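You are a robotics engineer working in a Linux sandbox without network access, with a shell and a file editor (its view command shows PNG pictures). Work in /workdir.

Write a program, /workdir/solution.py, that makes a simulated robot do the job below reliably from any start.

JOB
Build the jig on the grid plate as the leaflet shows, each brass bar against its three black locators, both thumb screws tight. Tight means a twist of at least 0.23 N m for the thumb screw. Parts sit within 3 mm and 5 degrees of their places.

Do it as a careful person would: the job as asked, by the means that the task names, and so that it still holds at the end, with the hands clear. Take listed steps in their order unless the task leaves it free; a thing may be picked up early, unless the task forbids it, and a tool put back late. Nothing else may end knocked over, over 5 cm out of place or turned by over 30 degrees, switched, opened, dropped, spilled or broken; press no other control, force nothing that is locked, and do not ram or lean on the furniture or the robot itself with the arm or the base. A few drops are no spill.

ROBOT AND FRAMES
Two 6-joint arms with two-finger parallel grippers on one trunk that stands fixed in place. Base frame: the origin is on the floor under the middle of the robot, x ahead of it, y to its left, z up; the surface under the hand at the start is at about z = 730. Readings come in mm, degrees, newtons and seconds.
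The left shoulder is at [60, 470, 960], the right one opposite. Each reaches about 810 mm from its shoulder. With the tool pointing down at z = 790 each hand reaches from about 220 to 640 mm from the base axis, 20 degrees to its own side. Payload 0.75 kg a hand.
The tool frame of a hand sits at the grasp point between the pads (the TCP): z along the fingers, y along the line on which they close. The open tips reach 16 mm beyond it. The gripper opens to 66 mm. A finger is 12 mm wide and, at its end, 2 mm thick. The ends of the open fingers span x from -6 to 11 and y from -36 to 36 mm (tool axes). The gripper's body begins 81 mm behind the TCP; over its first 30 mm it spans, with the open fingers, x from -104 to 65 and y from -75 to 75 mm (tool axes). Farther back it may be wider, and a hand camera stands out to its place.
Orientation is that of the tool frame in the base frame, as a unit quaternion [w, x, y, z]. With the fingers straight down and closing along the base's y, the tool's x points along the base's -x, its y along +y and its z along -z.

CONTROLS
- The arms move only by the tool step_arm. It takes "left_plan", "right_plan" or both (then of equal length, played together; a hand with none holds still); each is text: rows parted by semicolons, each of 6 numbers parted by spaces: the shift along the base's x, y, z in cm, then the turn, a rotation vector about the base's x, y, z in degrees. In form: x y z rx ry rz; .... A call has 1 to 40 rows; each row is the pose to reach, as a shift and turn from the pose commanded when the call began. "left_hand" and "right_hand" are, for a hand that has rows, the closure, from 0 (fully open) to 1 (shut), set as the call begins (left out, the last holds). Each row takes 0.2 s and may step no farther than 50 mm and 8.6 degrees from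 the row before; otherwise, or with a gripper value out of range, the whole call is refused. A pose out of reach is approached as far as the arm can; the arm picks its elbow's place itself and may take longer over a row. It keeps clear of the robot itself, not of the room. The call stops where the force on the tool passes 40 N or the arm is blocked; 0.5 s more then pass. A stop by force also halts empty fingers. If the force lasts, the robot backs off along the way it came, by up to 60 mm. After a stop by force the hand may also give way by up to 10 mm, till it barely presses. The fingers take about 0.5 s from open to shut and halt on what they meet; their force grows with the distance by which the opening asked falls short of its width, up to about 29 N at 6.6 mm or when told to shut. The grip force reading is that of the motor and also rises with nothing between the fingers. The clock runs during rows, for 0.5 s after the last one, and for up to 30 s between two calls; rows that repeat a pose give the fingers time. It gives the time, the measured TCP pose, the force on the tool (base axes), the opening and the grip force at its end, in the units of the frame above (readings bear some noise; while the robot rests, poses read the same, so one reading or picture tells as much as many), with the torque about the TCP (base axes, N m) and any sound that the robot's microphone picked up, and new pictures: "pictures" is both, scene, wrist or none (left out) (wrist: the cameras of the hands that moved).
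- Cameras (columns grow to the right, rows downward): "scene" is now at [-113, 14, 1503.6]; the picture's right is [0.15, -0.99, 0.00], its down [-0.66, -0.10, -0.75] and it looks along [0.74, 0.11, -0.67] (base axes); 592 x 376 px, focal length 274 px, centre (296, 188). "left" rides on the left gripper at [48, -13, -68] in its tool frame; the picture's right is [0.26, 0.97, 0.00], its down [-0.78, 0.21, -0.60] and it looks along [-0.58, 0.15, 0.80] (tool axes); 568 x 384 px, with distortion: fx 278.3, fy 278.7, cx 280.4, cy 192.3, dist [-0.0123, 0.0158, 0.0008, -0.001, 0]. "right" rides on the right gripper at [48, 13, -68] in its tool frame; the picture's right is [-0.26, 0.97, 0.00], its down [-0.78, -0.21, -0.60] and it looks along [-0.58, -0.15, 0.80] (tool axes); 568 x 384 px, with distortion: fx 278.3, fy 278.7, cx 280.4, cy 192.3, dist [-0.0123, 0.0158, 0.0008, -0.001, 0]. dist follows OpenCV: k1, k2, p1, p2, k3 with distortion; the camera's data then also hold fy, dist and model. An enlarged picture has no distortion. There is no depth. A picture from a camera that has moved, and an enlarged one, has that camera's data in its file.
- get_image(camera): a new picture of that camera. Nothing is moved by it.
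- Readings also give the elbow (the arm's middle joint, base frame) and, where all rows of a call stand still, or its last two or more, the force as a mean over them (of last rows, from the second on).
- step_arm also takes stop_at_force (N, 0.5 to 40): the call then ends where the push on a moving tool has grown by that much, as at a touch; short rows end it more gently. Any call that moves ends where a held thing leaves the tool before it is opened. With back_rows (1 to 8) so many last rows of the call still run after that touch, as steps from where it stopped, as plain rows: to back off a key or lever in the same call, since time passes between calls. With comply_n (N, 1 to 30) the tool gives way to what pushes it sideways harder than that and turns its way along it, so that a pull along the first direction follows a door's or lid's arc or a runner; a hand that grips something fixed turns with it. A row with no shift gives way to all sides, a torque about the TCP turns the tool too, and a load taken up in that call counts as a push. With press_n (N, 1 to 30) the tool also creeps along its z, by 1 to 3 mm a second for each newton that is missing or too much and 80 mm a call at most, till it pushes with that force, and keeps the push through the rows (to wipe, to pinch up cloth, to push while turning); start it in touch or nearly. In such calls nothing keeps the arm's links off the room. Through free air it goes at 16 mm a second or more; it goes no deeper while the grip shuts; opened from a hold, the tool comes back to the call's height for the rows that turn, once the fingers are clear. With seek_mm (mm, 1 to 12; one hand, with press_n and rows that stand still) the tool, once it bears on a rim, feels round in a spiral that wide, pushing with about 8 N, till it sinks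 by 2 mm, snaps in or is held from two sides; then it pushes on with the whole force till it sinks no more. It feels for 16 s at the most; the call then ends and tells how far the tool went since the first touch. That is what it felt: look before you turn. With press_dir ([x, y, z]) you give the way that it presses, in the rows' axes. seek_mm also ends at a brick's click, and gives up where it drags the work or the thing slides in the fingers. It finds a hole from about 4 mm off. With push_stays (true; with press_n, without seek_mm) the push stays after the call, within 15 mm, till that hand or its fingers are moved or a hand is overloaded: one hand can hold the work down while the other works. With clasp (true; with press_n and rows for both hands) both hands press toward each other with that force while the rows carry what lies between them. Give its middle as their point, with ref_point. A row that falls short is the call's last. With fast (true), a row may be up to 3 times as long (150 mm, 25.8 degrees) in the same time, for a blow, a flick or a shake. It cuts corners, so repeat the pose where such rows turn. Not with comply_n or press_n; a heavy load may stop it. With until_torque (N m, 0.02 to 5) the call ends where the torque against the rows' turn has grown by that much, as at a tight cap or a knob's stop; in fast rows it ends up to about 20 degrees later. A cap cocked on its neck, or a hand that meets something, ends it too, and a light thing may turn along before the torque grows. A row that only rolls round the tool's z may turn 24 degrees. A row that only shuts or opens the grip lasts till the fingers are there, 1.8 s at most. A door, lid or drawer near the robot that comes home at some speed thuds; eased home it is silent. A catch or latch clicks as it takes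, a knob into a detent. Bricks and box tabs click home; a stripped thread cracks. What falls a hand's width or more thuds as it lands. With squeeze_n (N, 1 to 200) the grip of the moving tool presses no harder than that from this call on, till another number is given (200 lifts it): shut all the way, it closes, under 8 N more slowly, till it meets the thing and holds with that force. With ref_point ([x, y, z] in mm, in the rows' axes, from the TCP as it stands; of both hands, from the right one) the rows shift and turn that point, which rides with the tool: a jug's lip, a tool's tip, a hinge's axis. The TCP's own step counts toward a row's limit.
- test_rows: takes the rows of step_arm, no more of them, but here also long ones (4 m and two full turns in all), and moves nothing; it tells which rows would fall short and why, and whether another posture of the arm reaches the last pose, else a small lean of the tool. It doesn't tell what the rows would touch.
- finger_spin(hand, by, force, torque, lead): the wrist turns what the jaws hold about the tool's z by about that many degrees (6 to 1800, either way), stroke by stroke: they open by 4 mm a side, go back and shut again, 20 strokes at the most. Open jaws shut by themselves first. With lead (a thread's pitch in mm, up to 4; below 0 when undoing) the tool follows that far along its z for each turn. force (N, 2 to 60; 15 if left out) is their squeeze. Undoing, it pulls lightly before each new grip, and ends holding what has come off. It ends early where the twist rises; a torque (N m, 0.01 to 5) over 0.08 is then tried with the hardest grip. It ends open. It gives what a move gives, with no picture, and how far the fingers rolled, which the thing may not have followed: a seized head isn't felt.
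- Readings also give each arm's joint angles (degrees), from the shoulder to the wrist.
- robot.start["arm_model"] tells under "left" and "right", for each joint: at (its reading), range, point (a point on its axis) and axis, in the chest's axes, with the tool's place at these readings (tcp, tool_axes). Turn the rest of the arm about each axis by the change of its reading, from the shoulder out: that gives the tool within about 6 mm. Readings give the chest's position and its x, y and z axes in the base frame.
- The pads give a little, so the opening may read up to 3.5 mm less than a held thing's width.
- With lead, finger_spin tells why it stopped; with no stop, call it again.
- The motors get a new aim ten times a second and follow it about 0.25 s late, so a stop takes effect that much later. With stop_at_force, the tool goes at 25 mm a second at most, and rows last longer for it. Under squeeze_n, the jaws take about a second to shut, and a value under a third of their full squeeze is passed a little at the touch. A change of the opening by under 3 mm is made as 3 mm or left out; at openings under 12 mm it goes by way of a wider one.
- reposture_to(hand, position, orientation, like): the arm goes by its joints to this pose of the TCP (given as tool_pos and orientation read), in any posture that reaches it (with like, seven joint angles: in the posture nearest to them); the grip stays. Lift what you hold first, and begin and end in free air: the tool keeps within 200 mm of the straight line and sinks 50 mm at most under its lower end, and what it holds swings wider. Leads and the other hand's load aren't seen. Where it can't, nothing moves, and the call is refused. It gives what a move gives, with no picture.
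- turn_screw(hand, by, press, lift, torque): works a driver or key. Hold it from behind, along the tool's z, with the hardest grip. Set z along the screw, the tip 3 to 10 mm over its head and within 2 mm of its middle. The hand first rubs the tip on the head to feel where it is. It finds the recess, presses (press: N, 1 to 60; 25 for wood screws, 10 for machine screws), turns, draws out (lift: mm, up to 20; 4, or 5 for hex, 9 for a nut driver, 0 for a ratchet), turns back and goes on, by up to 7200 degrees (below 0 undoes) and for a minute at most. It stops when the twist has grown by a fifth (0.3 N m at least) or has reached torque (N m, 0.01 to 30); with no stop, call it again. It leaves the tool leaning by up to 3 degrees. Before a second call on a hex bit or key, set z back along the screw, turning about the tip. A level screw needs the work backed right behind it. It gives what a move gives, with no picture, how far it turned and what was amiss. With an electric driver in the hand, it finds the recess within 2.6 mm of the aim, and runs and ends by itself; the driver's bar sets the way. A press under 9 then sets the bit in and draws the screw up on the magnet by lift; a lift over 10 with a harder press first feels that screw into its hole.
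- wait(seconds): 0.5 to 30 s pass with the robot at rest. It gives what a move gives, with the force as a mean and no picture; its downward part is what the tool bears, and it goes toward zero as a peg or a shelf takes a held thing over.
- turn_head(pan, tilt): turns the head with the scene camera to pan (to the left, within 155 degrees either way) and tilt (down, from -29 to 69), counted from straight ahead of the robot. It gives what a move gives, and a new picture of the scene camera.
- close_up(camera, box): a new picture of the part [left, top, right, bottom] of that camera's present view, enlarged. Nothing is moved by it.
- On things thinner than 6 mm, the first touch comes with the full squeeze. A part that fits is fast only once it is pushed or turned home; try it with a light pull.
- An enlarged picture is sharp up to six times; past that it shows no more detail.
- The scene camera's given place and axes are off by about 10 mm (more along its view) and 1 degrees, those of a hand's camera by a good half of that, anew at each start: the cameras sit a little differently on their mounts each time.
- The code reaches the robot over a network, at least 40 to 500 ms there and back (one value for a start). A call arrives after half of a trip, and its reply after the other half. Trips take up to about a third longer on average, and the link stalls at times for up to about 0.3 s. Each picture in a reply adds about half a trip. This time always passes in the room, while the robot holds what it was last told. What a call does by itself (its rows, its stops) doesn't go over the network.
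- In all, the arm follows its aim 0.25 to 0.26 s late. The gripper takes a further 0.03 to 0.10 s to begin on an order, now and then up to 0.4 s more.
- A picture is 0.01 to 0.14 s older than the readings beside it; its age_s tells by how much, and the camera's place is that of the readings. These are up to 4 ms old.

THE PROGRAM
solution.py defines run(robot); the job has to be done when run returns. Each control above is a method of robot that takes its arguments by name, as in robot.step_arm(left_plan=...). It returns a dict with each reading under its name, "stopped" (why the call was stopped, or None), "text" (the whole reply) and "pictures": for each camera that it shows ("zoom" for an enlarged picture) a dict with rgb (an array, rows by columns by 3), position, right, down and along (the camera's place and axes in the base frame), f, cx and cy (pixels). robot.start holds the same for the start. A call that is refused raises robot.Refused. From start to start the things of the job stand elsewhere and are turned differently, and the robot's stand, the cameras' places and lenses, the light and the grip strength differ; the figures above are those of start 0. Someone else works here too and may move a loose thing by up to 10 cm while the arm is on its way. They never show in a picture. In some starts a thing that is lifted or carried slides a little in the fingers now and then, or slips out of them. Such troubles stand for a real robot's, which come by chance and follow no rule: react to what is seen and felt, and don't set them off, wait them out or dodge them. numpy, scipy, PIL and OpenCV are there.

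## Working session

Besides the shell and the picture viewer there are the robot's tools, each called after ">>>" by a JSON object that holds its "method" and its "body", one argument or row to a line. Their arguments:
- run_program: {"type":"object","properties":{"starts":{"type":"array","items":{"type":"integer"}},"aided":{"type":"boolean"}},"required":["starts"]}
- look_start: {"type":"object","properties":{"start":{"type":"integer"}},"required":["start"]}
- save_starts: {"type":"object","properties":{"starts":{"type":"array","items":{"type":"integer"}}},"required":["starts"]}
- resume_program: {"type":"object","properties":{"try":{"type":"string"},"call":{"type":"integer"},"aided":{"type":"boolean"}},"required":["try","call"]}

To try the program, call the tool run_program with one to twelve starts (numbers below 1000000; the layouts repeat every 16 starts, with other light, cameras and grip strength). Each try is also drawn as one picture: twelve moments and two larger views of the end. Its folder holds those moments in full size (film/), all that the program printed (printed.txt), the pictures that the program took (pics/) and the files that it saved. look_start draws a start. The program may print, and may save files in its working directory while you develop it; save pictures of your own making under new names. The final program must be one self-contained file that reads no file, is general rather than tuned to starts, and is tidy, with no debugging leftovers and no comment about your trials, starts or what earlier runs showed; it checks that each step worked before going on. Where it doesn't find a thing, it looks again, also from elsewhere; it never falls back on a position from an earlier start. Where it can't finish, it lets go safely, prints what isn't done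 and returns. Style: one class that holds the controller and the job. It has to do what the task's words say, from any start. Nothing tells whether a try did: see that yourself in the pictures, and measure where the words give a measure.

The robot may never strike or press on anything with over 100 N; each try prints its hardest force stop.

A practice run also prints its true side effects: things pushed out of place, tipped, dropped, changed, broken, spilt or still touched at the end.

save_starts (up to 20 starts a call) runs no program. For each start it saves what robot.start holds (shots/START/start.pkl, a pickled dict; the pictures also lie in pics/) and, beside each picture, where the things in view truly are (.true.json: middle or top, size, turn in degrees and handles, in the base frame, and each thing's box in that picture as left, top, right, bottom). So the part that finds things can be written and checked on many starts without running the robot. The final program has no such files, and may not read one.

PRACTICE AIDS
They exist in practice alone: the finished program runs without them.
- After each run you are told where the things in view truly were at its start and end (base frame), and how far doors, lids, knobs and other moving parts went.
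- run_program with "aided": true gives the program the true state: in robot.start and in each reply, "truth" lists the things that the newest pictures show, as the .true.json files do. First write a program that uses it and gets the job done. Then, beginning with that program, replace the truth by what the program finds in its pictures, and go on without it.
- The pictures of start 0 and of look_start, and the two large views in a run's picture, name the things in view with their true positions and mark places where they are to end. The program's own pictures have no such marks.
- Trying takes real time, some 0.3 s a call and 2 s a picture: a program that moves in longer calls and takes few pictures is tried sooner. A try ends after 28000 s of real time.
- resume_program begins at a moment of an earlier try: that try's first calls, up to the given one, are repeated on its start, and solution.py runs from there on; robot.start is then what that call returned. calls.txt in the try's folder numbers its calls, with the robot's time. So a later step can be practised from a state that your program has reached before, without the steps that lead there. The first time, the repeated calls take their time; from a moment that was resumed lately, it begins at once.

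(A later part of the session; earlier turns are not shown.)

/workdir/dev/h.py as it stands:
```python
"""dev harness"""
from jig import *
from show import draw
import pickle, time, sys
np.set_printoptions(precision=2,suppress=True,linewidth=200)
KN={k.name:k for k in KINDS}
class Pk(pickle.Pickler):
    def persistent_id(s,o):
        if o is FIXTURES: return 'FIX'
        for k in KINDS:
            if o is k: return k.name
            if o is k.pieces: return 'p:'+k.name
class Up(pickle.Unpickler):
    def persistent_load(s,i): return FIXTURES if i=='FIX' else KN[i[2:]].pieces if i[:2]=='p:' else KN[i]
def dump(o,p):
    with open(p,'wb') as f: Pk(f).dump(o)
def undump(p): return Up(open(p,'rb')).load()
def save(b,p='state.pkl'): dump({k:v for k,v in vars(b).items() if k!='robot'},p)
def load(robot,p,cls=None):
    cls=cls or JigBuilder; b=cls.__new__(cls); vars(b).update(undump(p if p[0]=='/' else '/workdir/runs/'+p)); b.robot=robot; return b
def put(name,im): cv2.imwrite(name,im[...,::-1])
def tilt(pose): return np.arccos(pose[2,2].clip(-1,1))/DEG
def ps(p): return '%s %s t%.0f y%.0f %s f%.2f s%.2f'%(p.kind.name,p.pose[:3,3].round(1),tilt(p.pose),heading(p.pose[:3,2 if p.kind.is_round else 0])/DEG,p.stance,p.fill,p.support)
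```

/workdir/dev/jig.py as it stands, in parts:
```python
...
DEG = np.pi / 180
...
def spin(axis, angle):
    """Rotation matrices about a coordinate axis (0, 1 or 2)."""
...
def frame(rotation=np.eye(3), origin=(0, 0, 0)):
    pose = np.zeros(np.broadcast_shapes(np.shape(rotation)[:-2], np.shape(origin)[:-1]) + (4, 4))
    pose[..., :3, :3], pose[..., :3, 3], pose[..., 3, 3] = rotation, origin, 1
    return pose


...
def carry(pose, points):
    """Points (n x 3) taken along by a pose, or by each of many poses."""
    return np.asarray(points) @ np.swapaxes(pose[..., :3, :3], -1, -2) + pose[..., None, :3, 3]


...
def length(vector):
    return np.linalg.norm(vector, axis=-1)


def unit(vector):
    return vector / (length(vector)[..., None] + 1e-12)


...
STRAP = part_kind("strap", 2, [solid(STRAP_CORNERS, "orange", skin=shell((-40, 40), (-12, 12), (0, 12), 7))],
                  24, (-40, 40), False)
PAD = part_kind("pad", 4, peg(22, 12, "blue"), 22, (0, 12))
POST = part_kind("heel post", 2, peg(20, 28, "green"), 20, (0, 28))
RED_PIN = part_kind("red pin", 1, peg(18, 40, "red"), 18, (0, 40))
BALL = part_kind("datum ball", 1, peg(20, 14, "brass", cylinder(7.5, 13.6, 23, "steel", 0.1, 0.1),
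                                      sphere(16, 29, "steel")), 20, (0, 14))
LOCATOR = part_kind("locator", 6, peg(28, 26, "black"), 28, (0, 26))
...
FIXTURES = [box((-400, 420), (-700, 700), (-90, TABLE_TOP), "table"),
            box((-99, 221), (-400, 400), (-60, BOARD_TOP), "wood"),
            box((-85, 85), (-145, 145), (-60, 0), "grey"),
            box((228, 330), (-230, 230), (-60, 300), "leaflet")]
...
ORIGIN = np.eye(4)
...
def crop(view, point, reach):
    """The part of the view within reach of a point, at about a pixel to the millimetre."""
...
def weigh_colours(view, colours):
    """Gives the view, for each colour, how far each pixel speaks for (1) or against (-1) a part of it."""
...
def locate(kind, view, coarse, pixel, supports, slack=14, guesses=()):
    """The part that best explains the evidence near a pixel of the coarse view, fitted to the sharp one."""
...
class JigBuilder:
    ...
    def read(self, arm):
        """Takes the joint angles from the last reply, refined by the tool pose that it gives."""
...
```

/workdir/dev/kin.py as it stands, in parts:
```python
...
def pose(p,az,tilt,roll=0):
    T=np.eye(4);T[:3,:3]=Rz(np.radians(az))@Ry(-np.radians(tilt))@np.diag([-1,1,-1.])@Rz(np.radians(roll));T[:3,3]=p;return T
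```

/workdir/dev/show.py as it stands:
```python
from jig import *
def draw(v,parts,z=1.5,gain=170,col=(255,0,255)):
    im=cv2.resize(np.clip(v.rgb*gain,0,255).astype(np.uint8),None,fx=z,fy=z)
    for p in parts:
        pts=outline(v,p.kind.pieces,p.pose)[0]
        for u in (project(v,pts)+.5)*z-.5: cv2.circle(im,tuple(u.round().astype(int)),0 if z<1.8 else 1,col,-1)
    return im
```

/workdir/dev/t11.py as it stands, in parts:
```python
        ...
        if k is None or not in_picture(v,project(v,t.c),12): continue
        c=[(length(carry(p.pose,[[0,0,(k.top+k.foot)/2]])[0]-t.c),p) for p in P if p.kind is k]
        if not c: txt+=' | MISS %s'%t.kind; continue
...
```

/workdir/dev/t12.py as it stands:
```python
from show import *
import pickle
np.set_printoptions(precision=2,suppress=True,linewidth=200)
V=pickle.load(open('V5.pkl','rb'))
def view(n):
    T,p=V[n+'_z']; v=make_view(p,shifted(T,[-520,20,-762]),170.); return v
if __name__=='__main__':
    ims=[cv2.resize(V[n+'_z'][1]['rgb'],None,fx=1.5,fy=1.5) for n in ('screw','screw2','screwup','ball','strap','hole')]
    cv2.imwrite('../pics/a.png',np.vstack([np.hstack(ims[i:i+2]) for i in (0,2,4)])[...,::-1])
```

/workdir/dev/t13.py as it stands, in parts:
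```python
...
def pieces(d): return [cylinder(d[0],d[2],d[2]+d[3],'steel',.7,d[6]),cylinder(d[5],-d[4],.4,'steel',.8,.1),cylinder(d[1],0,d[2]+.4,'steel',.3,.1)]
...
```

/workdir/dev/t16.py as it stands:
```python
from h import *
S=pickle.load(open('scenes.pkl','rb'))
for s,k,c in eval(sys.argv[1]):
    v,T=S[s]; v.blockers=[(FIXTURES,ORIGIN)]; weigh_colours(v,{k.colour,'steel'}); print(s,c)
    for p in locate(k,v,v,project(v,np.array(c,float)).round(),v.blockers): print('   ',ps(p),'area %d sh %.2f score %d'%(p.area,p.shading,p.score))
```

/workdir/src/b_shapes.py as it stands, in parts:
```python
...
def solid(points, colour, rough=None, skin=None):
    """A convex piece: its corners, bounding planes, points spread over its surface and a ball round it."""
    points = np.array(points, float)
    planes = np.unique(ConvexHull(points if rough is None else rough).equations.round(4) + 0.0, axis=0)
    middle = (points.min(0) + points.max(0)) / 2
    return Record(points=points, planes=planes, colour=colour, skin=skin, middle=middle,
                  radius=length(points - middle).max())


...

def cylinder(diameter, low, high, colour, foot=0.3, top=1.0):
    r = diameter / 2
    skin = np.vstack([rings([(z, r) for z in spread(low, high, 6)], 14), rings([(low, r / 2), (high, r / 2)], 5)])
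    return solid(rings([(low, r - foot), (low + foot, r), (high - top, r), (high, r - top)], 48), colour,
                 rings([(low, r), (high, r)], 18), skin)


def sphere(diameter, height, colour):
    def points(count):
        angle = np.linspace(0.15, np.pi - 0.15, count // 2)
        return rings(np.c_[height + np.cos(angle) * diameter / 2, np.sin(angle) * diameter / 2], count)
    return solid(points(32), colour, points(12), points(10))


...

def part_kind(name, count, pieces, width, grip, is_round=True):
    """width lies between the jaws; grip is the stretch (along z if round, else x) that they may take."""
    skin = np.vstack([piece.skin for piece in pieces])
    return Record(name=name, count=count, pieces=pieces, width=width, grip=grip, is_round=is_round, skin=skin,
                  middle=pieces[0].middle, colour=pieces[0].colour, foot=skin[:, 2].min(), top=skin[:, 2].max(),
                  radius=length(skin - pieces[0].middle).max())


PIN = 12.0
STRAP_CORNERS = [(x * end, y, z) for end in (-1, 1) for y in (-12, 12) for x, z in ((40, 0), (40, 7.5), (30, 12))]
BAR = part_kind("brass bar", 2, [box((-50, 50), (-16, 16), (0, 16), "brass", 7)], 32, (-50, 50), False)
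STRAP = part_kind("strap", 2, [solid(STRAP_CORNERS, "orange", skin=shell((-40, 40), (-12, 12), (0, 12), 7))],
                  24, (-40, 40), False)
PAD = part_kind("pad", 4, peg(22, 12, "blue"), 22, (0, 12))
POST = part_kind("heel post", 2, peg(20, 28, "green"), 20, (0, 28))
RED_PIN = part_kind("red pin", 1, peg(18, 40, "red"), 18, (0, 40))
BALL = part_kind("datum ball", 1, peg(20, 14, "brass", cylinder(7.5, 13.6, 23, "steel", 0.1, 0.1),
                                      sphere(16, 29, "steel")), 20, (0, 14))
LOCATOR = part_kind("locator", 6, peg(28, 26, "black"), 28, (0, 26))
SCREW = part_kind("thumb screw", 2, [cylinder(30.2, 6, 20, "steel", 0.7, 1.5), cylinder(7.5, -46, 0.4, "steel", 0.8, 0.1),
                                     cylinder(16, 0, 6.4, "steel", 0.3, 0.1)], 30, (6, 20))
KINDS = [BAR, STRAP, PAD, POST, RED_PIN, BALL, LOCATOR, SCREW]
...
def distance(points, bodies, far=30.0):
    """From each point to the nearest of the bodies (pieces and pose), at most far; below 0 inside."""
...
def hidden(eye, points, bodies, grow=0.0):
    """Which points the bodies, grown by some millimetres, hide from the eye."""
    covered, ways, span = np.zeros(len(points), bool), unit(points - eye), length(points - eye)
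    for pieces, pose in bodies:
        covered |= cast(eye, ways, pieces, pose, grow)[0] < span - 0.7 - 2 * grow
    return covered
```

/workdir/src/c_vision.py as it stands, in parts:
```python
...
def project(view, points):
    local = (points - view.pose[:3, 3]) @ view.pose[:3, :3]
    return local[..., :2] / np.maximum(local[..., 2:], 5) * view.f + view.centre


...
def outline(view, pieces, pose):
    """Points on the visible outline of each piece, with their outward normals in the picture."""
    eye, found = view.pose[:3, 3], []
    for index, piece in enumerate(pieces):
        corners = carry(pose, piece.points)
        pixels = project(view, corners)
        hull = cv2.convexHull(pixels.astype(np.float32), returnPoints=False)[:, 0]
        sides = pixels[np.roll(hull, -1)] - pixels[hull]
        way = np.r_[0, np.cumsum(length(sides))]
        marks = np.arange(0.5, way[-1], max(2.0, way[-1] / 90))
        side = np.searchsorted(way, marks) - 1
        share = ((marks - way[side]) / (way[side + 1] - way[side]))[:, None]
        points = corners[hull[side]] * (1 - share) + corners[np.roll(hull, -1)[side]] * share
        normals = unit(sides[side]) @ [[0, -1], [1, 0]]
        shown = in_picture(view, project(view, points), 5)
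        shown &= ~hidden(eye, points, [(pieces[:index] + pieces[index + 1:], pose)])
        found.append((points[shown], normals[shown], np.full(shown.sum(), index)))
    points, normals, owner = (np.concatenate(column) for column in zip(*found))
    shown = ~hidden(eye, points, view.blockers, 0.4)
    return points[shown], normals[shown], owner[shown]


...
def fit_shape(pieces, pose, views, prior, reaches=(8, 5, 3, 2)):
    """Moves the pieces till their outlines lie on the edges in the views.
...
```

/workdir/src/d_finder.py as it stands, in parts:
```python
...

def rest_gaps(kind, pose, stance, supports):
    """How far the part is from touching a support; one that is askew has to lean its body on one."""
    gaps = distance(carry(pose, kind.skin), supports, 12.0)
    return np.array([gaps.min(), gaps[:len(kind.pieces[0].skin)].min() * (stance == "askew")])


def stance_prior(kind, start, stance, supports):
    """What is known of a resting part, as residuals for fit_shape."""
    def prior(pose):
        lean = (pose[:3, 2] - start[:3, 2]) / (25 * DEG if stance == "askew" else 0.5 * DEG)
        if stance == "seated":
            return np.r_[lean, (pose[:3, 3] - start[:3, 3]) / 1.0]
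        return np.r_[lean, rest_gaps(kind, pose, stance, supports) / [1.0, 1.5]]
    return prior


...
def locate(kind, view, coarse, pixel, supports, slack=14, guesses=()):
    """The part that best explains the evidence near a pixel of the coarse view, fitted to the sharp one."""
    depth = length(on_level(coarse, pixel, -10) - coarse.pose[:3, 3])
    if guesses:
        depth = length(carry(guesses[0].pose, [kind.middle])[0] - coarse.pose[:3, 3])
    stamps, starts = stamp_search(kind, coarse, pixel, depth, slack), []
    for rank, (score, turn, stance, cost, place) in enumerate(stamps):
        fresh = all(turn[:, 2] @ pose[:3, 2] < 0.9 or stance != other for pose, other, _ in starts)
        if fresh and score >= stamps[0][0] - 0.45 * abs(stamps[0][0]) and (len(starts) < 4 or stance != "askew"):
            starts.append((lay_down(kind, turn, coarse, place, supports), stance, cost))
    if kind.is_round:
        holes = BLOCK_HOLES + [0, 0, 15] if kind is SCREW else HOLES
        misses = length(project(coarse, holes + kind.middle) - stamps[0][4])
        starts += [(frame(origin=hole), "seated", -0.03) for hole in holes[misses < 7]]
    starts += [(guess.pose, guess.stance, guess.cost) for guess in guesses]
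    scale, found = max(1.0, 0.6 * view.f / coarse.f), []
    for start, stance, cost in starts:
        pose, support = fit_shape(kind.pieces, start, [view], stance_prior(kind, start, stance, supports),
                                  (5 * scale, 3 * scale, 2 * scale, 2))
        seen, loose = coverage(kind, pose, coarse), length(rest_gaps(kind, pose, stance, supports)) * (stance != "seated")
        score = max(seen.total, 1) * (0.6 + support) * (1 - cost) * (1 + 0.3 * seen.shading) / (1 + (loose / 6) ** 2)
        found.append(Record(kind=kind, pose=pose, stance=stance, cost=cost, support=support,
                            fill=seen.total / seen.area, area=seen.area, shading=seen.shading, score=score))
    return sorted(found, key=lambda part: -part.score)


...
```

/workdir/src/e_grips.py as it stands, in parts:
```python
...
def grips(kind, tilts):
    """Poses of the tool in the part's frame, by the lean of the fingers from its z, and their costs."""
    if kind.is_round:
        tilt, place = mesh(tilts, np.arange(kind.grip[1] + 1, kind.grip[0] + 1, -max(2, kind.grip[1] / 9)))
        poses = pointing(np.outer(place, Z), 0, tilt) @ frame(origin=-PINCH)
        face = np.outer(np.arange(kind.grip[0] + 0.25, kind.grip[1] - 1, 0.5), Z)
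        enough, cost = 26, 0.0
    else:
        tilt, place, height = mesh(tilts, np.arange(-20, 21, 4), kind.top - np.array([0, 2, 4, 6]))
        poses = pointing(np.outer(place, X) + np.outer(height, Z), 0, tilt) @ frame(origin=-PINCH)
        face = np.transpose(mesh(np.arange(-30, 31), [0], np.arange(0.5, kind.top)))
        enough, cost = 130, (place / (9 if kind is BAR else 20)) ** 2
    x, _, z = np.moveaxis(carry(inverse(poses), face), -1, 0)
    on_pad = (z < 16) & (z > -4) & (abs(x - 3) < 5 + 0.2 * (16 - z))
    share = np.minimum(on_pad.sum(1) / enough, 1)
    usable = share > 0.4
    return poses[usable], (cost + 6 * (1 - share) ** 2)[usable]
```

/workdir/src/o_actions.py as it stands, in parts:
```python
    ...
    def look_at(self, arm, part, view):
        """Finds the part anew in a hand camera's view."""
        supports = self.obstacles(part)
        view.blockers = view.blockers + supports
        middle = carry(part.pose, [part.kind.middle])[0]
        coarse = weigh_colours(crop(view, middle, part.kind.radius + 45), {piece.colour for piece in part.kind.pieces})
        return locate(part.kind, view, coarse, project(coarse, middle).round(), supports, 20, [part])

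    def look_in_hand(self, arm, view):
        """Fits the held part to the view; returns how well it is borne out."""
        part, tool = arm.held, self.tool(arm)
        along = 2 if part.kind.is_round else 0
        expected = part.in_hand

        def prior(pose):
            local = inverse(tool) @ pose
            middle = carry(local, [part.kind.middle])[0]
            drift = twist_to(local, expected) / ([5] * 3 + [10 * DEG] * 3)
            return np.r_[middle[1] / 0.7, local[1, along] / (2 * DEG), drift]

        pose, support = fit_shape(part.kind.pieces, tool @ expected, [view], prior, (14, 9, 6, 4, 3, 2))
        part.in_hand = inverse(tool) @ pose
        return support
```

View /workdir/pics/a.png

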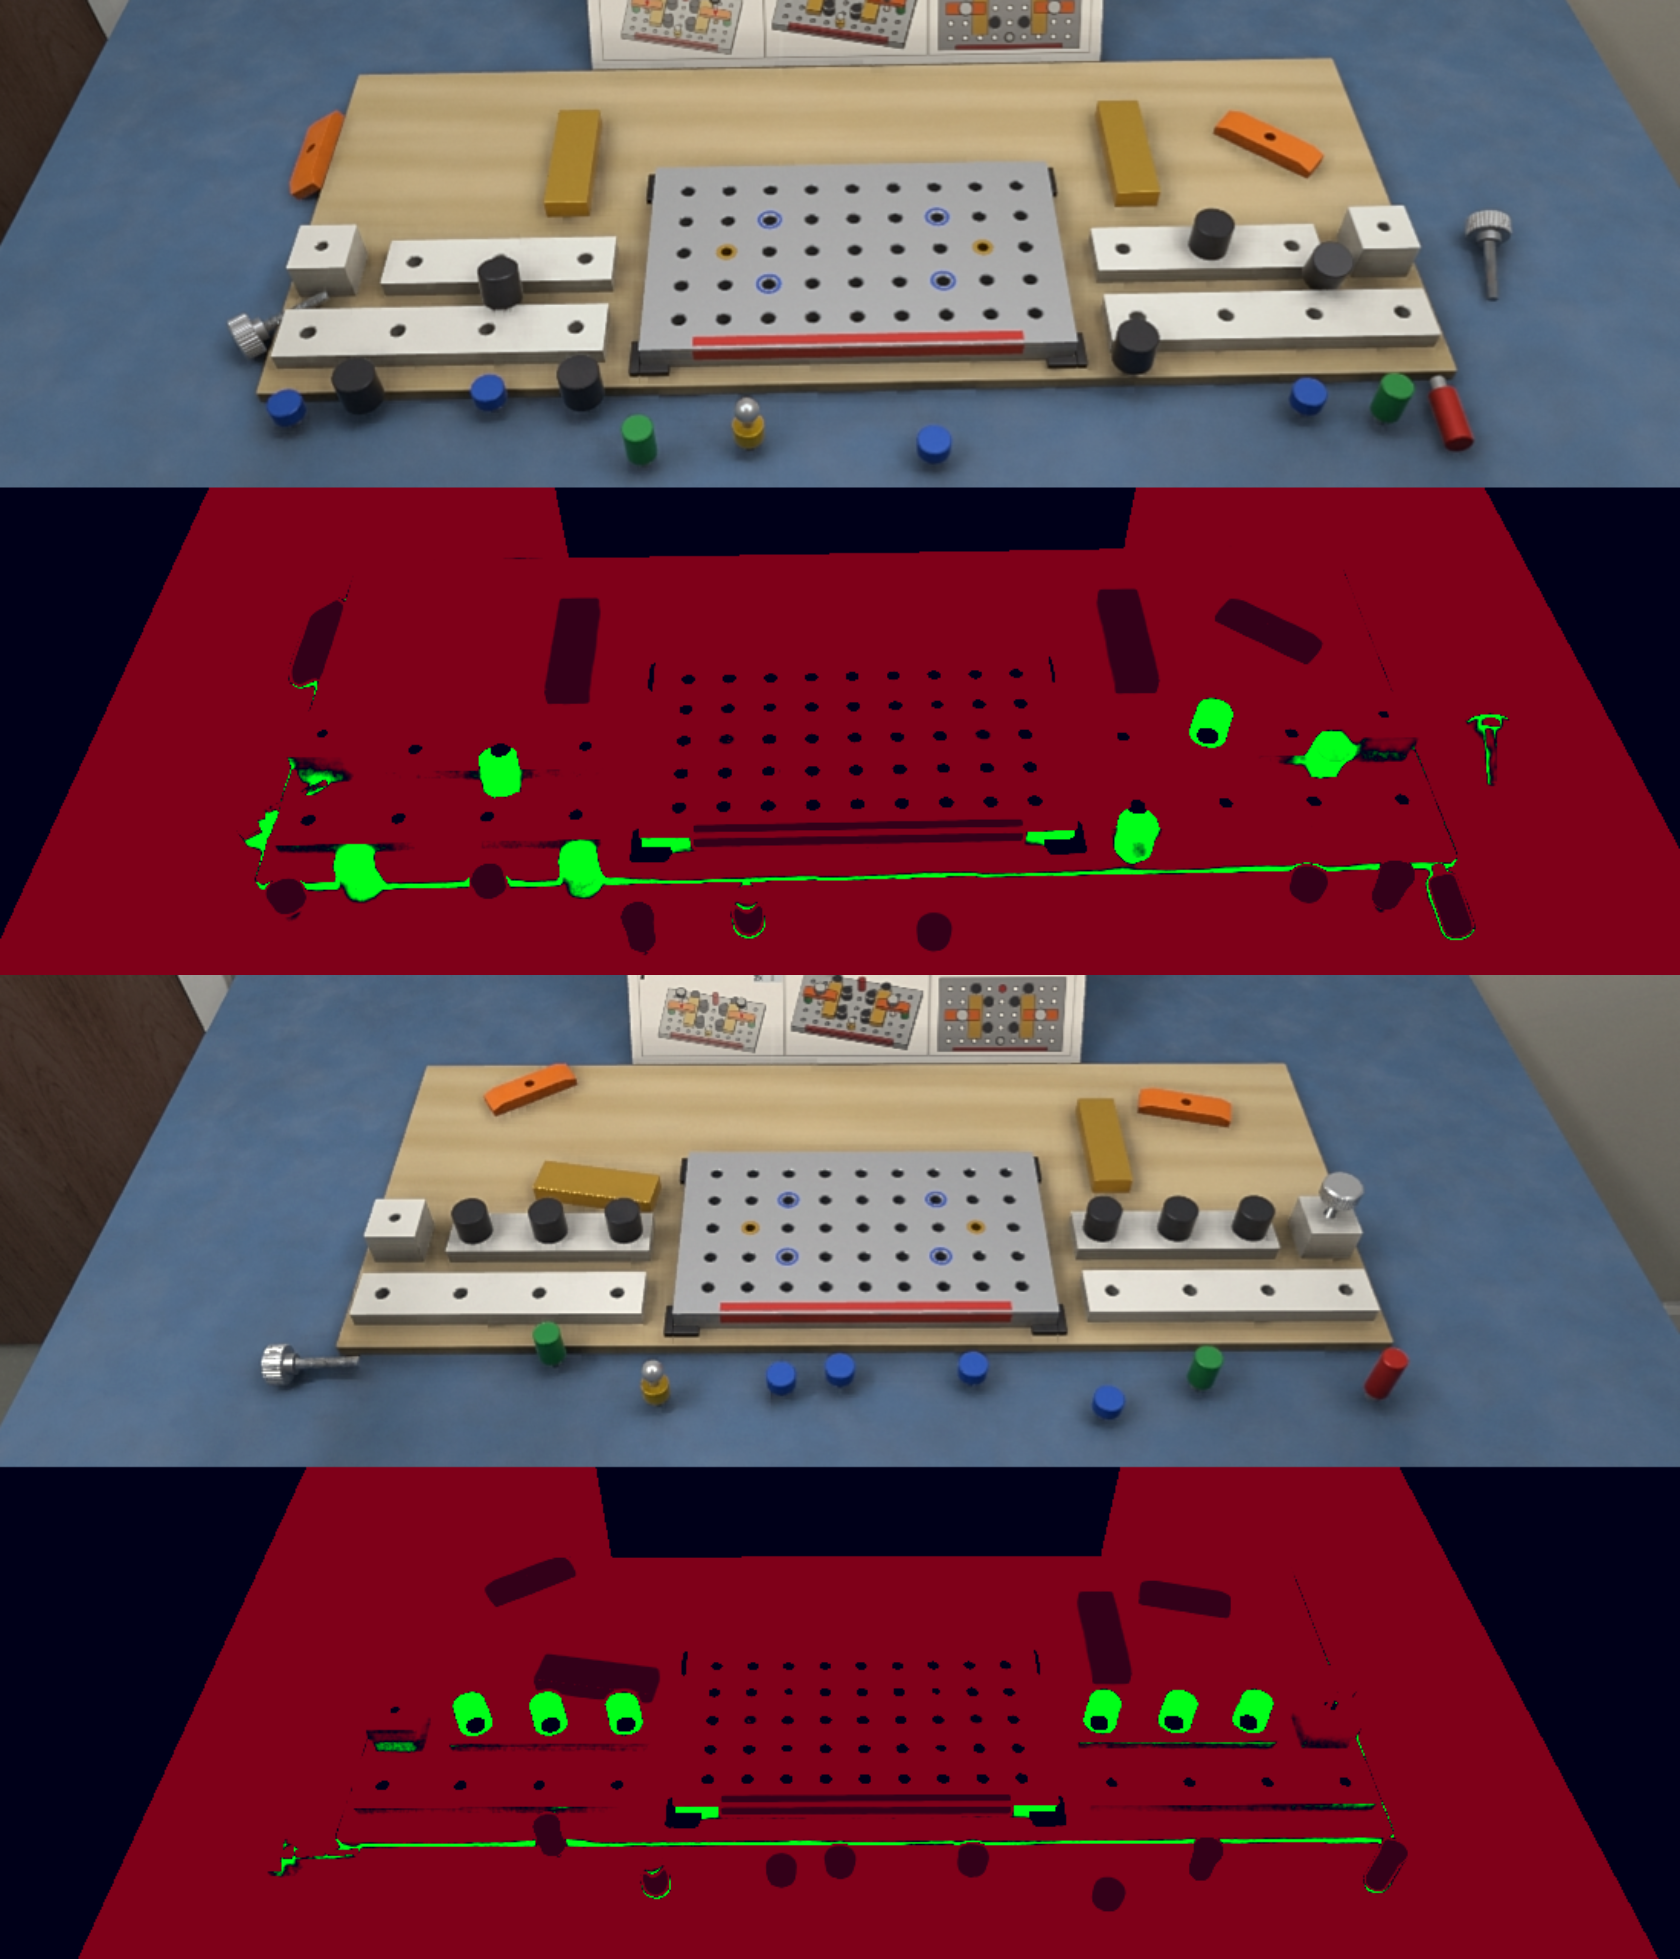

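```bash
cd /workdir/dev; cat > t17.py <<'E'
from t12 import *
from h import *
ims=[]
for n,k,c in (('loc',LOCATOR,(-117,-229,-20)),('post',POST,(-126,304,-20)),('pad',PAD,(-61,190,-6)),('red',RED_PIN,(-146,-91,-20)),('ball',BALL,(-133,231,-20)),('strap2',STRAP,(161,-300,-20))):
    v=view(n); T=frame(spin(2,31*DEG),c)
    T,s=fit_shape(k.pieces,T,[v],lambda p:np.r_[p[:2,2]/.005,(p[2,3]-c[2])/2],(20,12,8,5,3,2)); print(n,T[:3,3],s)
    im=cv2.resize(np.clip(v.rgb**.6*220,0,255).astype(np.uint8),None,fx=1.5,fy=1.5)
    for u in (project(v,outline(v,k.pieces,T)[0])+.5)*1.5-.5: cv2.circle(im,tuple(u.round().astype(int)),1,(255,0,255),-1)
    ims.append(im[::-1,::-1])
put('../pics/a.png',np.vstack([np.hstack(ims[i:i+2]) for i in (0,2,4)]))
E
python3 t17.py
```

```text
loc [-116.23 -229.03  -19.36] 0.6804308296822182
post [-125.42  304.14  -18.89] 0.7225968942306892
pad [-61. 190.  -6.] 0.0
red [-145.35  -90.82  -19.01] 0.49533967422871256
ball [-130.38  231.12  -21.59] 0.3956593686795277
strap2 [ 162.06 -300.1   -18.98] 0.6940820562696536
```

View /workdir/pics/a.png

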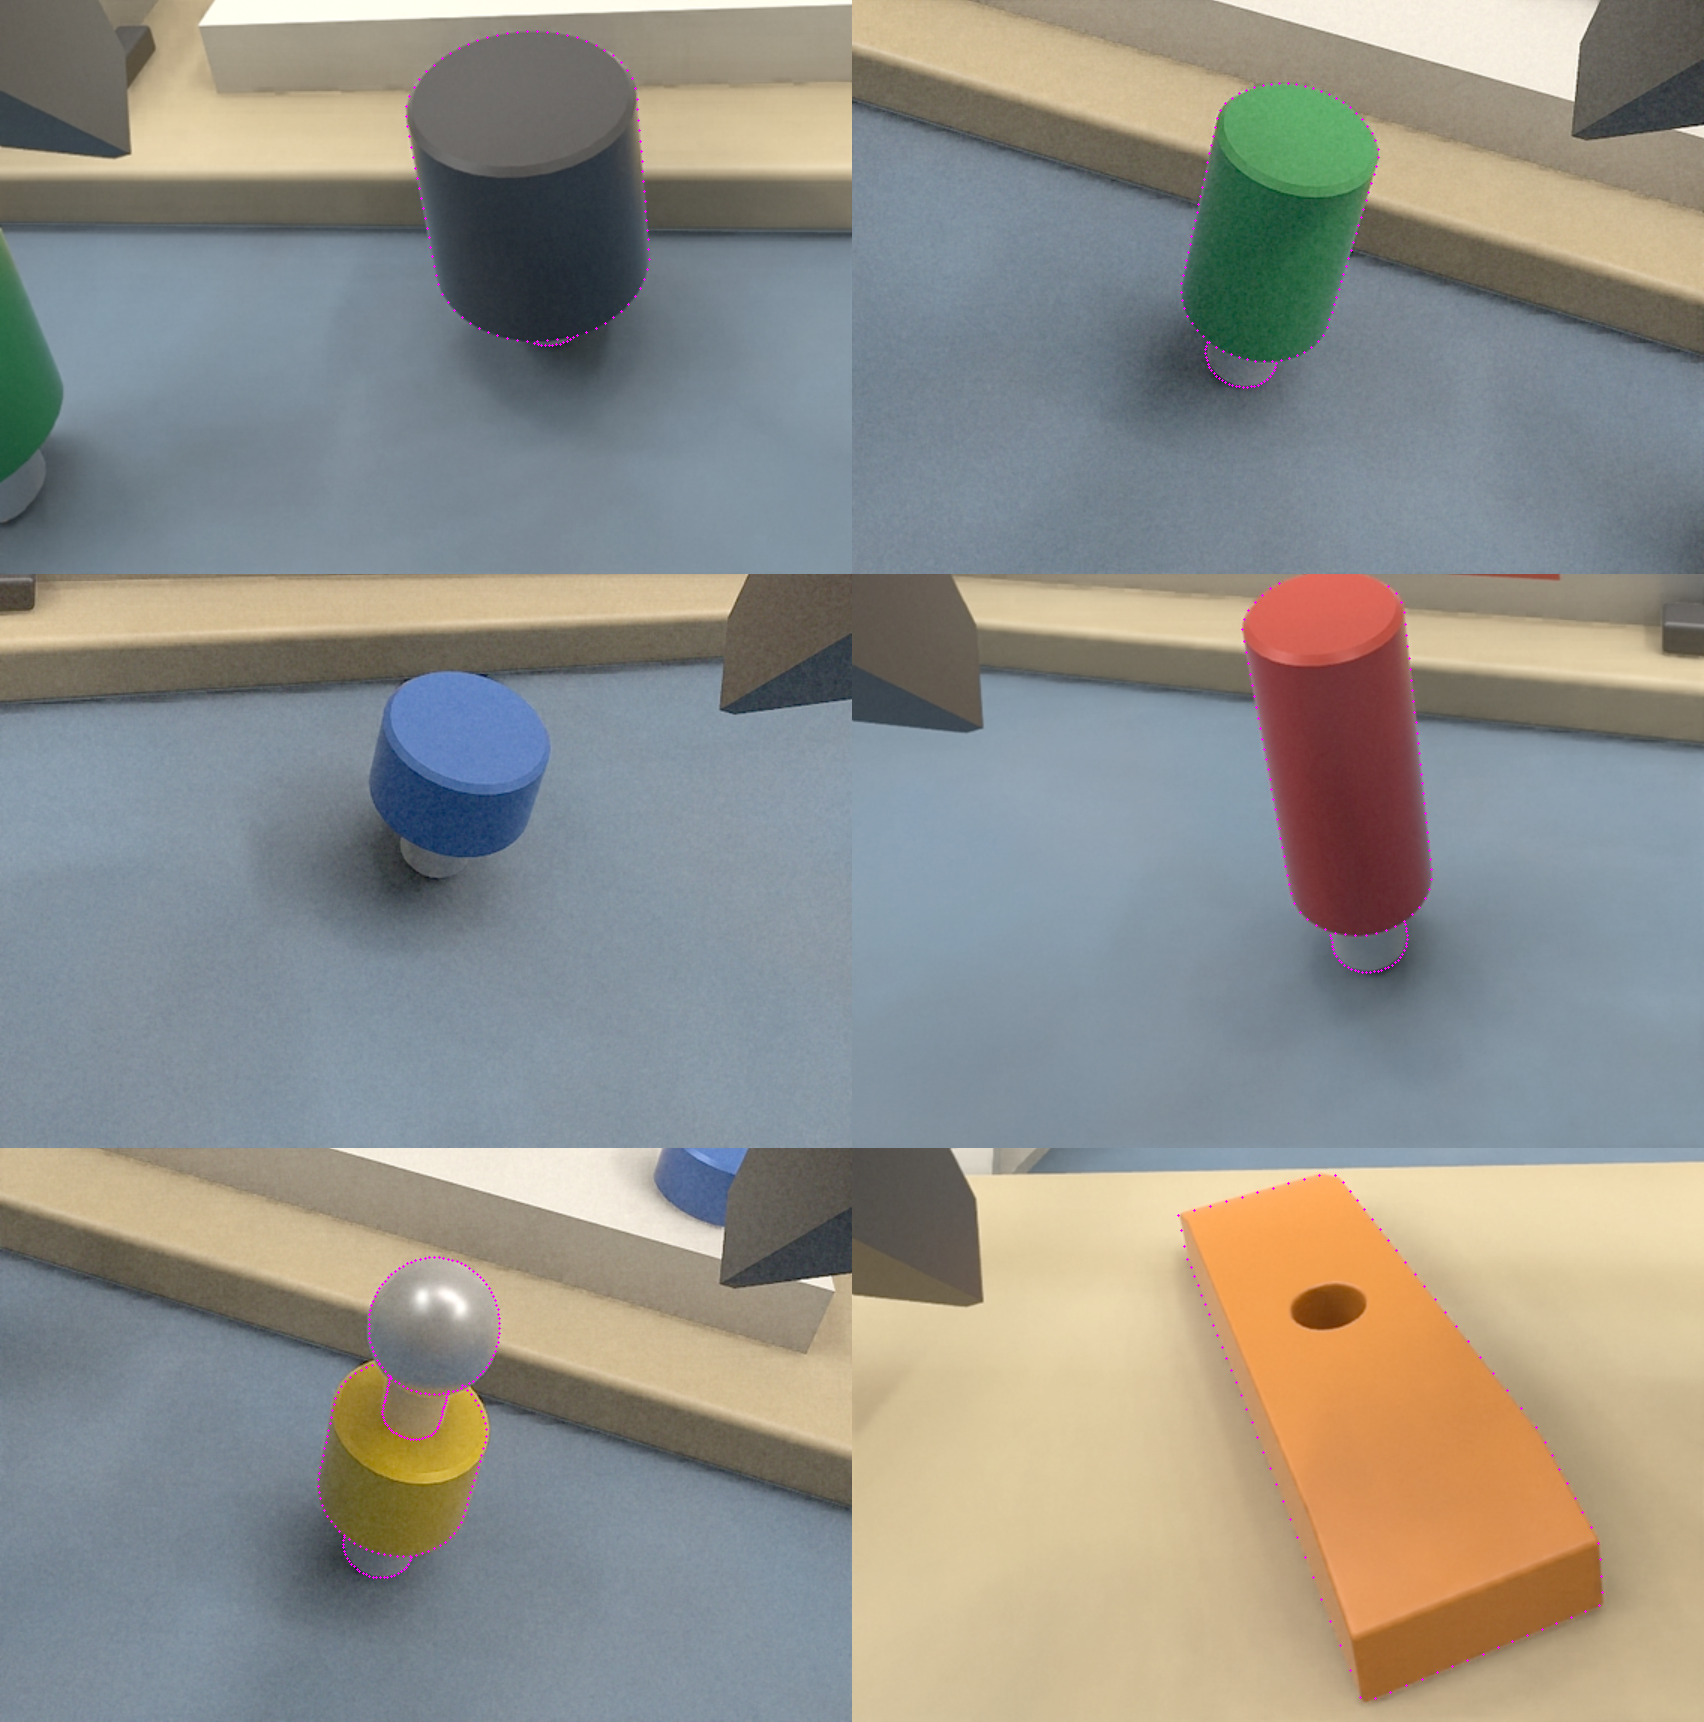

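```bash
cd /workdir; python3 - <<'E'
p='src/b_shapes.py'; s=open(p).read()
s=s.replace('''def cylinder(diameter, low, high, colour, foot=0.3, top=1.0):''','''def cylinder(diameter, low, high, colour, foot=0.3, top=1.2):''')
old=s[s.index("def part_kind("):s.index("PIN = 12.0")]
new='''def part_kind(name, count, pieces, width, is_round=True):
    """A kind of part. The jaws take its first piece, of that width; the ends of that piece are drawn too."""
    body, skin = pieces[0], np.vstack([piece.skin for piece in pieces])
    low, high = body.skin[:, 2].min(), body.skin[:, 2].max()
    ends = [body.points[abs(body.points[:, 2] - end) < 1.6] for end in (low, high)]
    ends = [solid(np.vstack([end, end.mean(0) + 0.1 * Z]), body.colour, np.vstack([end[::4], end.mean(0) + 0.1 * Z])
                  if is_round else None) for end in ends]
    volumes = [ConvexHull(piece.points).volume for piece in pieces]
    return Record(name=name, count=count, pieces=pieces, drawn=pieces + ends, width=width, is_round=is_round,
                  skin=skin, low=low, high=high, foot=skin[:, 2].min(), middle=body.middle, colour=body.colour,
                  radius=length(skin - body.middle).max(),
                  balance=np.average([piece.middle for piece in pieces], 0, volumes))


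'''
s=s.replace(old,new)
s=s.replace(", 32, (-50, 50), False)",", 32, False)").replace("24, (-40, 40), False)","24, False)").replace("22, (0, 12))","22)").replace("20, (0, 28))","20)").replace("18, (0, 40))","18)").replace("20, (0, 14))","20)").replace("28, (0, 26))","28)").replace("30, (6, 20))","30)").replace("sphere(16, 29,","sphere(16, 28,").replace("cylinder(7.5, 13.6, 23,","cylinder(7.5, 13.6, 22,")
open(p,'w').write(s)
p='src/e_grips.py'; s=open(p).read()
s=s.replace("np.arange(kind.grip[1] + 1, kind.grip[0] + 1, -max(2, kind.grip[1] / 9))","np.arange(kind.high + 1, kind.low + 1, -max(2, kind.high / 9))").replace("np.arange(kind.grip[0] + 0.25, kind.grip[1] - 1, 0.5)","np.arange(kind.low + 0.25, kind.high - 1, 0.5)").replace("kind.top","kind.high")
open(p,'w').write(s)
p='src/c_vision.py'; s=open(p).read()
s=s.replace("shown &= ~hidden(eye, points, [(pieces[:index] + pieces[index + 1:], pose)])","shown &= ~hidden(eye, points, [([other for other in pieces if other is not piece and other.hides], pose)])")
open(p,'w').write(s)
p='src/b_shapes.py'; s=open(p).read()
s=s.replace("radius=length(points - middle).max())","radius=length(points - middle).max(), hides=True)")
old=s[s.index("    ends = [solid(np.vstack("):s.index("    volumes =")]
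s=s.replace(old,"    ends = [Record(points=end, colour=body.colour, hides=False) for end in ends]\n")
open(p,'w').write(s)
p='src/d_finder.py'; s=open(p).read()
old=s[s.index("def rest_gaps("):s.index("def stance_prior(")]
new='''def rest_gaps(kind, pose, stance, supports):
    """How far the part is from resting; one that is askew needs its body and both sides of its weight held up."""
    points = carry(pose, kind.skin)
    gaps = distance(points, supports, 12.0)
    if stance != "askew":
        return gaps.min(keepdims=True)
    side = (points - carry(pose, [kind.balance])) @ unit(pose[:3, 2] * [1, 1, 0])
    return np.array([gaps[:len(kind.pieces[0].skin)].min(), (gaps + np.maximum(side, 0)).min(),
                     (gaps + np.maximum(-side, 0)).min()])


'''
s=s.replace(old,new).replace("rest_gaps(kind, pose, stance, supports) / [1.0, 1.5]]","rest_gaps(kind, pose, stance, supports)]").replace("fit_shape(kind.pieces, start","fit_shape(kind.drawn, start").replace("(loose / 6)","(loose / 5)")
open(p,'w').write(s)
p='src/o_actions.py'; s=open(p).read()
s=s.replace("fit_shape(part.kind.pieces,","fit_shape(part.kind.drawn,").replace("supports, 20, [part])","supports, 20, [part])[0]")
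open(p,'w').write(s)
E
sed -i 's/(k.top+k.foot)/(k.skin[:,2].max()+k.foot)/' dev/t11.py; sed -i 's/p.kind.pieces/p.kind.drawn/' dev/show.py
dev/build.sh; cd dev; (python3 t11.py 0 1 2 3 4 5 6 7 > /tmp/a.txt &  python3 t11.py 8 9 10 11 12 13 14 15 >/tmp/b.txt; wait); cat /tmp/a.txt /tmp/b.txt
```

```text
0 n=20 5.0s || crew [ -56 -327    5] 63 f0.70 s0.53; crew [-132  309  -17] 91 f0.39 s0.61;
1 n=20 5.3s | locator [-175.  216.] d1 tilt 179/180 f0.49 s0.82 || crew [ -64 -429  -19] 77 f0.48 s0.74; crew [-94 396  -5] 90 f0.51 s0.80;
2 n=20 6.1s | locator [-32. 241.] d10 tilt 84/14 f0.76 s0.73 || crew [ -28 -422  -19] 77 f0.49 s0.78; crew [ 235 -262  -16] 92 f0.72 s0.47;
3 n=20 5.2s | locator [-32. 331.] d3 tilt 0/16 f0.85 s0.62 || crew [ -29 -392  -10] 82 f0.64 s0.68; crew [-125  355  -15] 99 f0.73 s0.40;
4 n=20 5.3s | locator [-32. 243.] d10 tilt 83/15 f0.73 s0.73 || crew [  11 -459  -19] 77 f0.61 s0.56; crew [-48 405 -16] 92 f0.61 s0.56;
5 n=19 5.2s | pad [-61. 190.] d1 tilt 0/0 f0.45 s0.85 | strap [136. 319.] d3 tilt 0/0 f0.90 s0.88 || crew [   1 -370   26] 0 f0.62 s0.82;
6 n=19 5.0s || crew [-105 -412  -18] 85 f0.73 s0.68;
7 n=19 6.3s || crew [  1 370  26] 0 f0.59 s0.84;
8 n=20 5.5s || crew [   2 -370   27] 0 f0.67 s0.80; crew [-37 465 -19] 77 f0.57 s0.44;
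9 n=20 5.1s | pad [-61. 250.] d1 tilt 0/0 f0.41 s0.83 | strap [ 79. 355.] d8 tilt 0/0 f0.72 s0.77 | strap [  41. -399.] d42 tilt 33/0 f0.25 s0.50 || crew [  2 370  27] 0 f0.60 s0.81; crew [ -36 -488  -19] 77 f0.63 s0.58;
10 n=20 5.0s | locator [ -32. -304.] d10 tilt 84/14 f0.76 s0.67 || crew [ -4 458 -19] 77 f0.57 s0.79; crew [   1 -370   27] 0 f0.59 s0.84;
11 n=20 4.9s || ball [-60 370  -5] 0 f0.47 s0.77; crew [-35 480 -19] 77 f0.72 s0.66; crew [   1 -370   26] 0 f0.60 s0.87;
12 n=20 5.4s | locator [  1. 190.] d1 tilt 0/0 f0.35 s0.84 || crew [-117  425  -19] 77 f0.77 s0.40; crew [   1 -370   26] 0 f0.57 s0.85;
13 n=20 4.7s | locator [  1. 190.] d1 tilt 0/0 f0.42 s0.84 | locator [ -32. -203.] d10 tilt 83/16 f0.84 s0.75 || crew [-118  488  -19] 77 f0.62 s0.63; crew [-131 -491  -19] 77 f0.71 s0.56;
14 n=20 5.0s | locator [-110.  297.] d0 tilt 95/96 f0.50 s0.62 | pad [ -61. -250.] d1 tilt 0/0 f0.49 s0.92 || crew [-115  389  -17] 89 f0.70 s0.61; crew [ -59 -354    5] 65 f0.59 s0.42;
15 n=20 4.6s || ball [-112  115  -20] 0 f0.49 s0.80; crew [-70 471 -19] 77 f0.44 s0.60; crew [ -44 -396   -4] 107 f0.48 s0.47;
```

```bash
cd /workdir/dev; cat > t18.py <<'E'
from h import *
S=pickle.load(open('scenes.pkl','rb')); ims=[]
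for s,k,c in eval(sys.argv[1]):
    v,T=S[s]; v.blockers=[(FIXTURES,ORIGIN)]; weigh_colours(v,{k.colour,'steel'}); print(s,c)
    g=[Record(pose=frame(spin(1,-15*DEG),(-27.5,c[1],-7)),stance='askew',cost=.0499)] if k is LOCATOR else []
    u=project(v,np.array(c,float)).round(); P=locate(k,v,v,u,v.blockers,int(k.radius*.6)+4,guesses=g)
    for p in P[:int(sys.argv[2])]: print('   ',ps(p),'area %d sh %.2f score %d'%(p.area,p.shading,p.score),p.cost,rest_gaps(k,p.pose,p.stance,v.blockers))
    c=crop(v,np.array(c,float),60); ims.append(cv2.resize(draw(c,P[:1],3),(400,400)))
while len(ims)%4: ims.append(ims[0]*0)
put('../pics/a.png',np.vstack([np.hstack(ims[i:i+4]) for i in range(0,len(ims),4)]))
E
python3 t18.py "[(4,LOCATOR,(-32,243,8)),(2,LOCATOR,(-32,241,8)),(3,LOCATOR,(-32,331,8)),(13,LOCATOR,(-32,-203,8)),(9,STRAP,(79,355,-14)),(9,STRAP,(41,-399,-14)),(0,SCREW,(-64,-330,10)),(14,SCREW,(-66,-354,10)),(15,SCREW,(-44,-405,0)),(3,SCREW,(-132,360,-15)),(12,SCREW,(-117,435,-17)),(8,SCREW,(-37,470,-17))]" 3
```

```text
4 (-32, 243, 8)
    locator [-18.5 246.7   3.7] t77 y-162 askew f0.75 s0.72 area 959 sh 0.66 score 1070 0.05 [0.17 0.17 0.63]
    locator [-30.3 243.   -6. ] t0 y-84 level f0.71 s0.63 area 980 sh 0.69 score 1030 0.0 [-0.03]
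    locator [-27.2 243.9  -7.4] t9 y-155 askew f0.75 s0.57 area 931 sh 0.60 score 897 0.0499 [-0.49 -0.49 -0.02]
2 (-32, 241, 8)
    locator [-18.4 244.7   5.4] t85 y-163 askew f0.76 s0.73 area 990 sh 0.50 score 1134 0.02 [-0.1  -0.1  -0.04]
    locator [-30.5 240.9  -6. ] t0 y-71 level f0.77 s0.67 area 980 sh 0.56 score 1116 0.0 [-0.03]
    locator [-28.  242.   -7.1] t7 y-149 askew f0.80 s0.59 area 940 sh 0.52 score 921 0.05 [-0.91 -0.16 -0.91]
3 (-32, 331, 8)
    locator [-30.3 331.2  -6. ] t0 y-63 level f0.85 s0.61 area 1012 sh 0.56 score 1213 0.0 [-0.05]
    locator [-27.3 333.   -7.3] t11 y-147 askew f0.89 s0.54 area 946 sh 0.49 score 1046 0.0499 [-0.12 -0.12 -0.02]
    locator [-15.3 339.6   2.8] t98 y-151 askew f0.84 s0.56 area 1011 sh 0.46 score 1045 0.03 [-0.67 -0.14 -0.67]
13 (-32, -203, 8)
    locator [ -17.4 -205.9    2. ] t76 y165 askew f0.90 s0.75 area 925 sh 0.56 score 1216 0.05 [-0.34 -0.34  0.64]
    locator [ -30.4 -202.7   -6. ] t0 y80 level f0.83 s0.70 area 968 sh 0.54 score 1210 0.0 [-0.04]
    locator [ -27.3 -203.5   -7.1] t11 y161 askew f0.91 s0.66 area 915 sh 0.53 score 1156 0.0499 [-0.03 -0.03 -0.02]
9 (79, 355, -14)
    strap [ 86.5 355.  -19.8] t1 y-4 askew f0.72 s0.77 area 1824 sh 0.51 score 1828 0.12 [-0.19  0.24 -0.19]
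    strap [ 53.2 341.8  11. ] t0 y-4 level f0.63 s0.55 area 1853 sh 0.59 score 1574 0.0 [-0.]
    strap [ 74.5 356.7  -7.3] t68 y-3 askew f0.77 s0.60 area 1728 sh 0.23 score 1498 0.12 [-0.08 -0.08  0.16]
9 (41, -399, -14)
    strap [  17.8 -386.1    9.8] t34 y76 askew f0.26 s0.51 area 1447 sh -0.10 score 289 0.12 [-1.73 -1.73  0.13]
0 (-64, -330, 10)
    thumb screw [ -56.4 -327.1    4.8] t63 y161 askew f0.70 s0.53 area 922 sh 0.16 score 717 0.06 [ 0.05 -0.11  0.05]
    thumb screw [ -57.  -330.9    7. ] t75 y144 askew f0.59 s0.46 area 998 sh 0.28 score 676 0.0 [ 0.03 -0.07  0.03]
    thumb screw [ -71.9 -323.7    9.7] t92 y-12 askew f0.47 s0.47 area 1073 sh 0.37 score 565 0.04 [-0.19  0.38 -0.19]
14 (-66, -354, 10)
    thumb screw [ -57.5 -360.1    8.9] t89 y142 askew f0.48 s0.52 area 1085 sh 0.00 score 586 0.0 [-0.07 -0.07  0.01]
    thumb screw [ -89.4 -338.7   26. ] t0 y71 level f0.40 s0.45 area 1084 sh 0.17 score 480 0.0 [0.]
    thumb screw [ -66.6 -355.1   14. ] t180 y63 inverted f0.45 s0.31 area 1081 sh -0.49 score 368 0.02 [-0.01]
15 (-44, -405, 0)
    thumb screw [ -44.4 -395.8   -3.9] t107 y-78 askew f0.48 s0.47 area 1088 sh 0.51 score 609 0.04 [-0.1  -0.1   0.54]
    thumb screw [ -46.4 -394.7   -2.2] t88 y-98 askew f0.54 s0.56 area 1042 sh 0.70 score 443 0.0 [ 2.99 -1.17  2.99]
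    thumb screw [ -40.7 -406.    -3.7] t57 y154 askew f0.52 s0.45 area 854 sh 0.01 score 442 0.06 [0.02 0.04 0.02]
3 (-132, 360, -15)
    thumb screw [-124.6  354.6  -14.6] t99 y143 askew f0.73 s0.40 area 958 sh 0.54 score 684 0.04 [-0.81  1.5  -0.81]
    thumb screw [-123.7  350.2  -14.4] t97 y154 askew f0.30 s0.32 area 1024 sh 0.28 score 302 0.0 [ 0.05 -0.16  0.05]
12 (-117, 435, -17)
    thumb screw [-116.4  425.4  -18.5] t78 y101 askew f0.78 s0.40 area 1033 sh 0.63 score 961 0.0 [-0.01  0.   -0.01]
    thumb screw [-126.3  415.6   -4.2] t58 y119 askew f0.69 s0.52 area 1075 sh 0.42 score 70 0.06 [12.   -0.02 12.  ]
    thumb screw [-133.4  412.9    6.3] t39 y176 askew f0.40 s0.27 area 1019 sh 0.41 score 29 0.08 [12.  0. 12.]
8 (-37, 470, -17)
    thumb screw [-36.6 464.7 -18.6] t78 y-6 askew f0.57 s0.44 area 1109 sh 0.68 score 794 0.0 [-0.01  0.02 -0.01]
    thumb screw [-44.2 456.6  -4.8] t59 y-19 askew f0.68 s0.43 area 945 sh 0.10 score 51 0.06 [12.  0. 12.]
    thumb screw [-60.1 448.1   8.9] t32 y-65 askew f0.45 s0.43 area 1113 sh 0.65 score 45 0.08 [12.   -0.02 12.  ]
```

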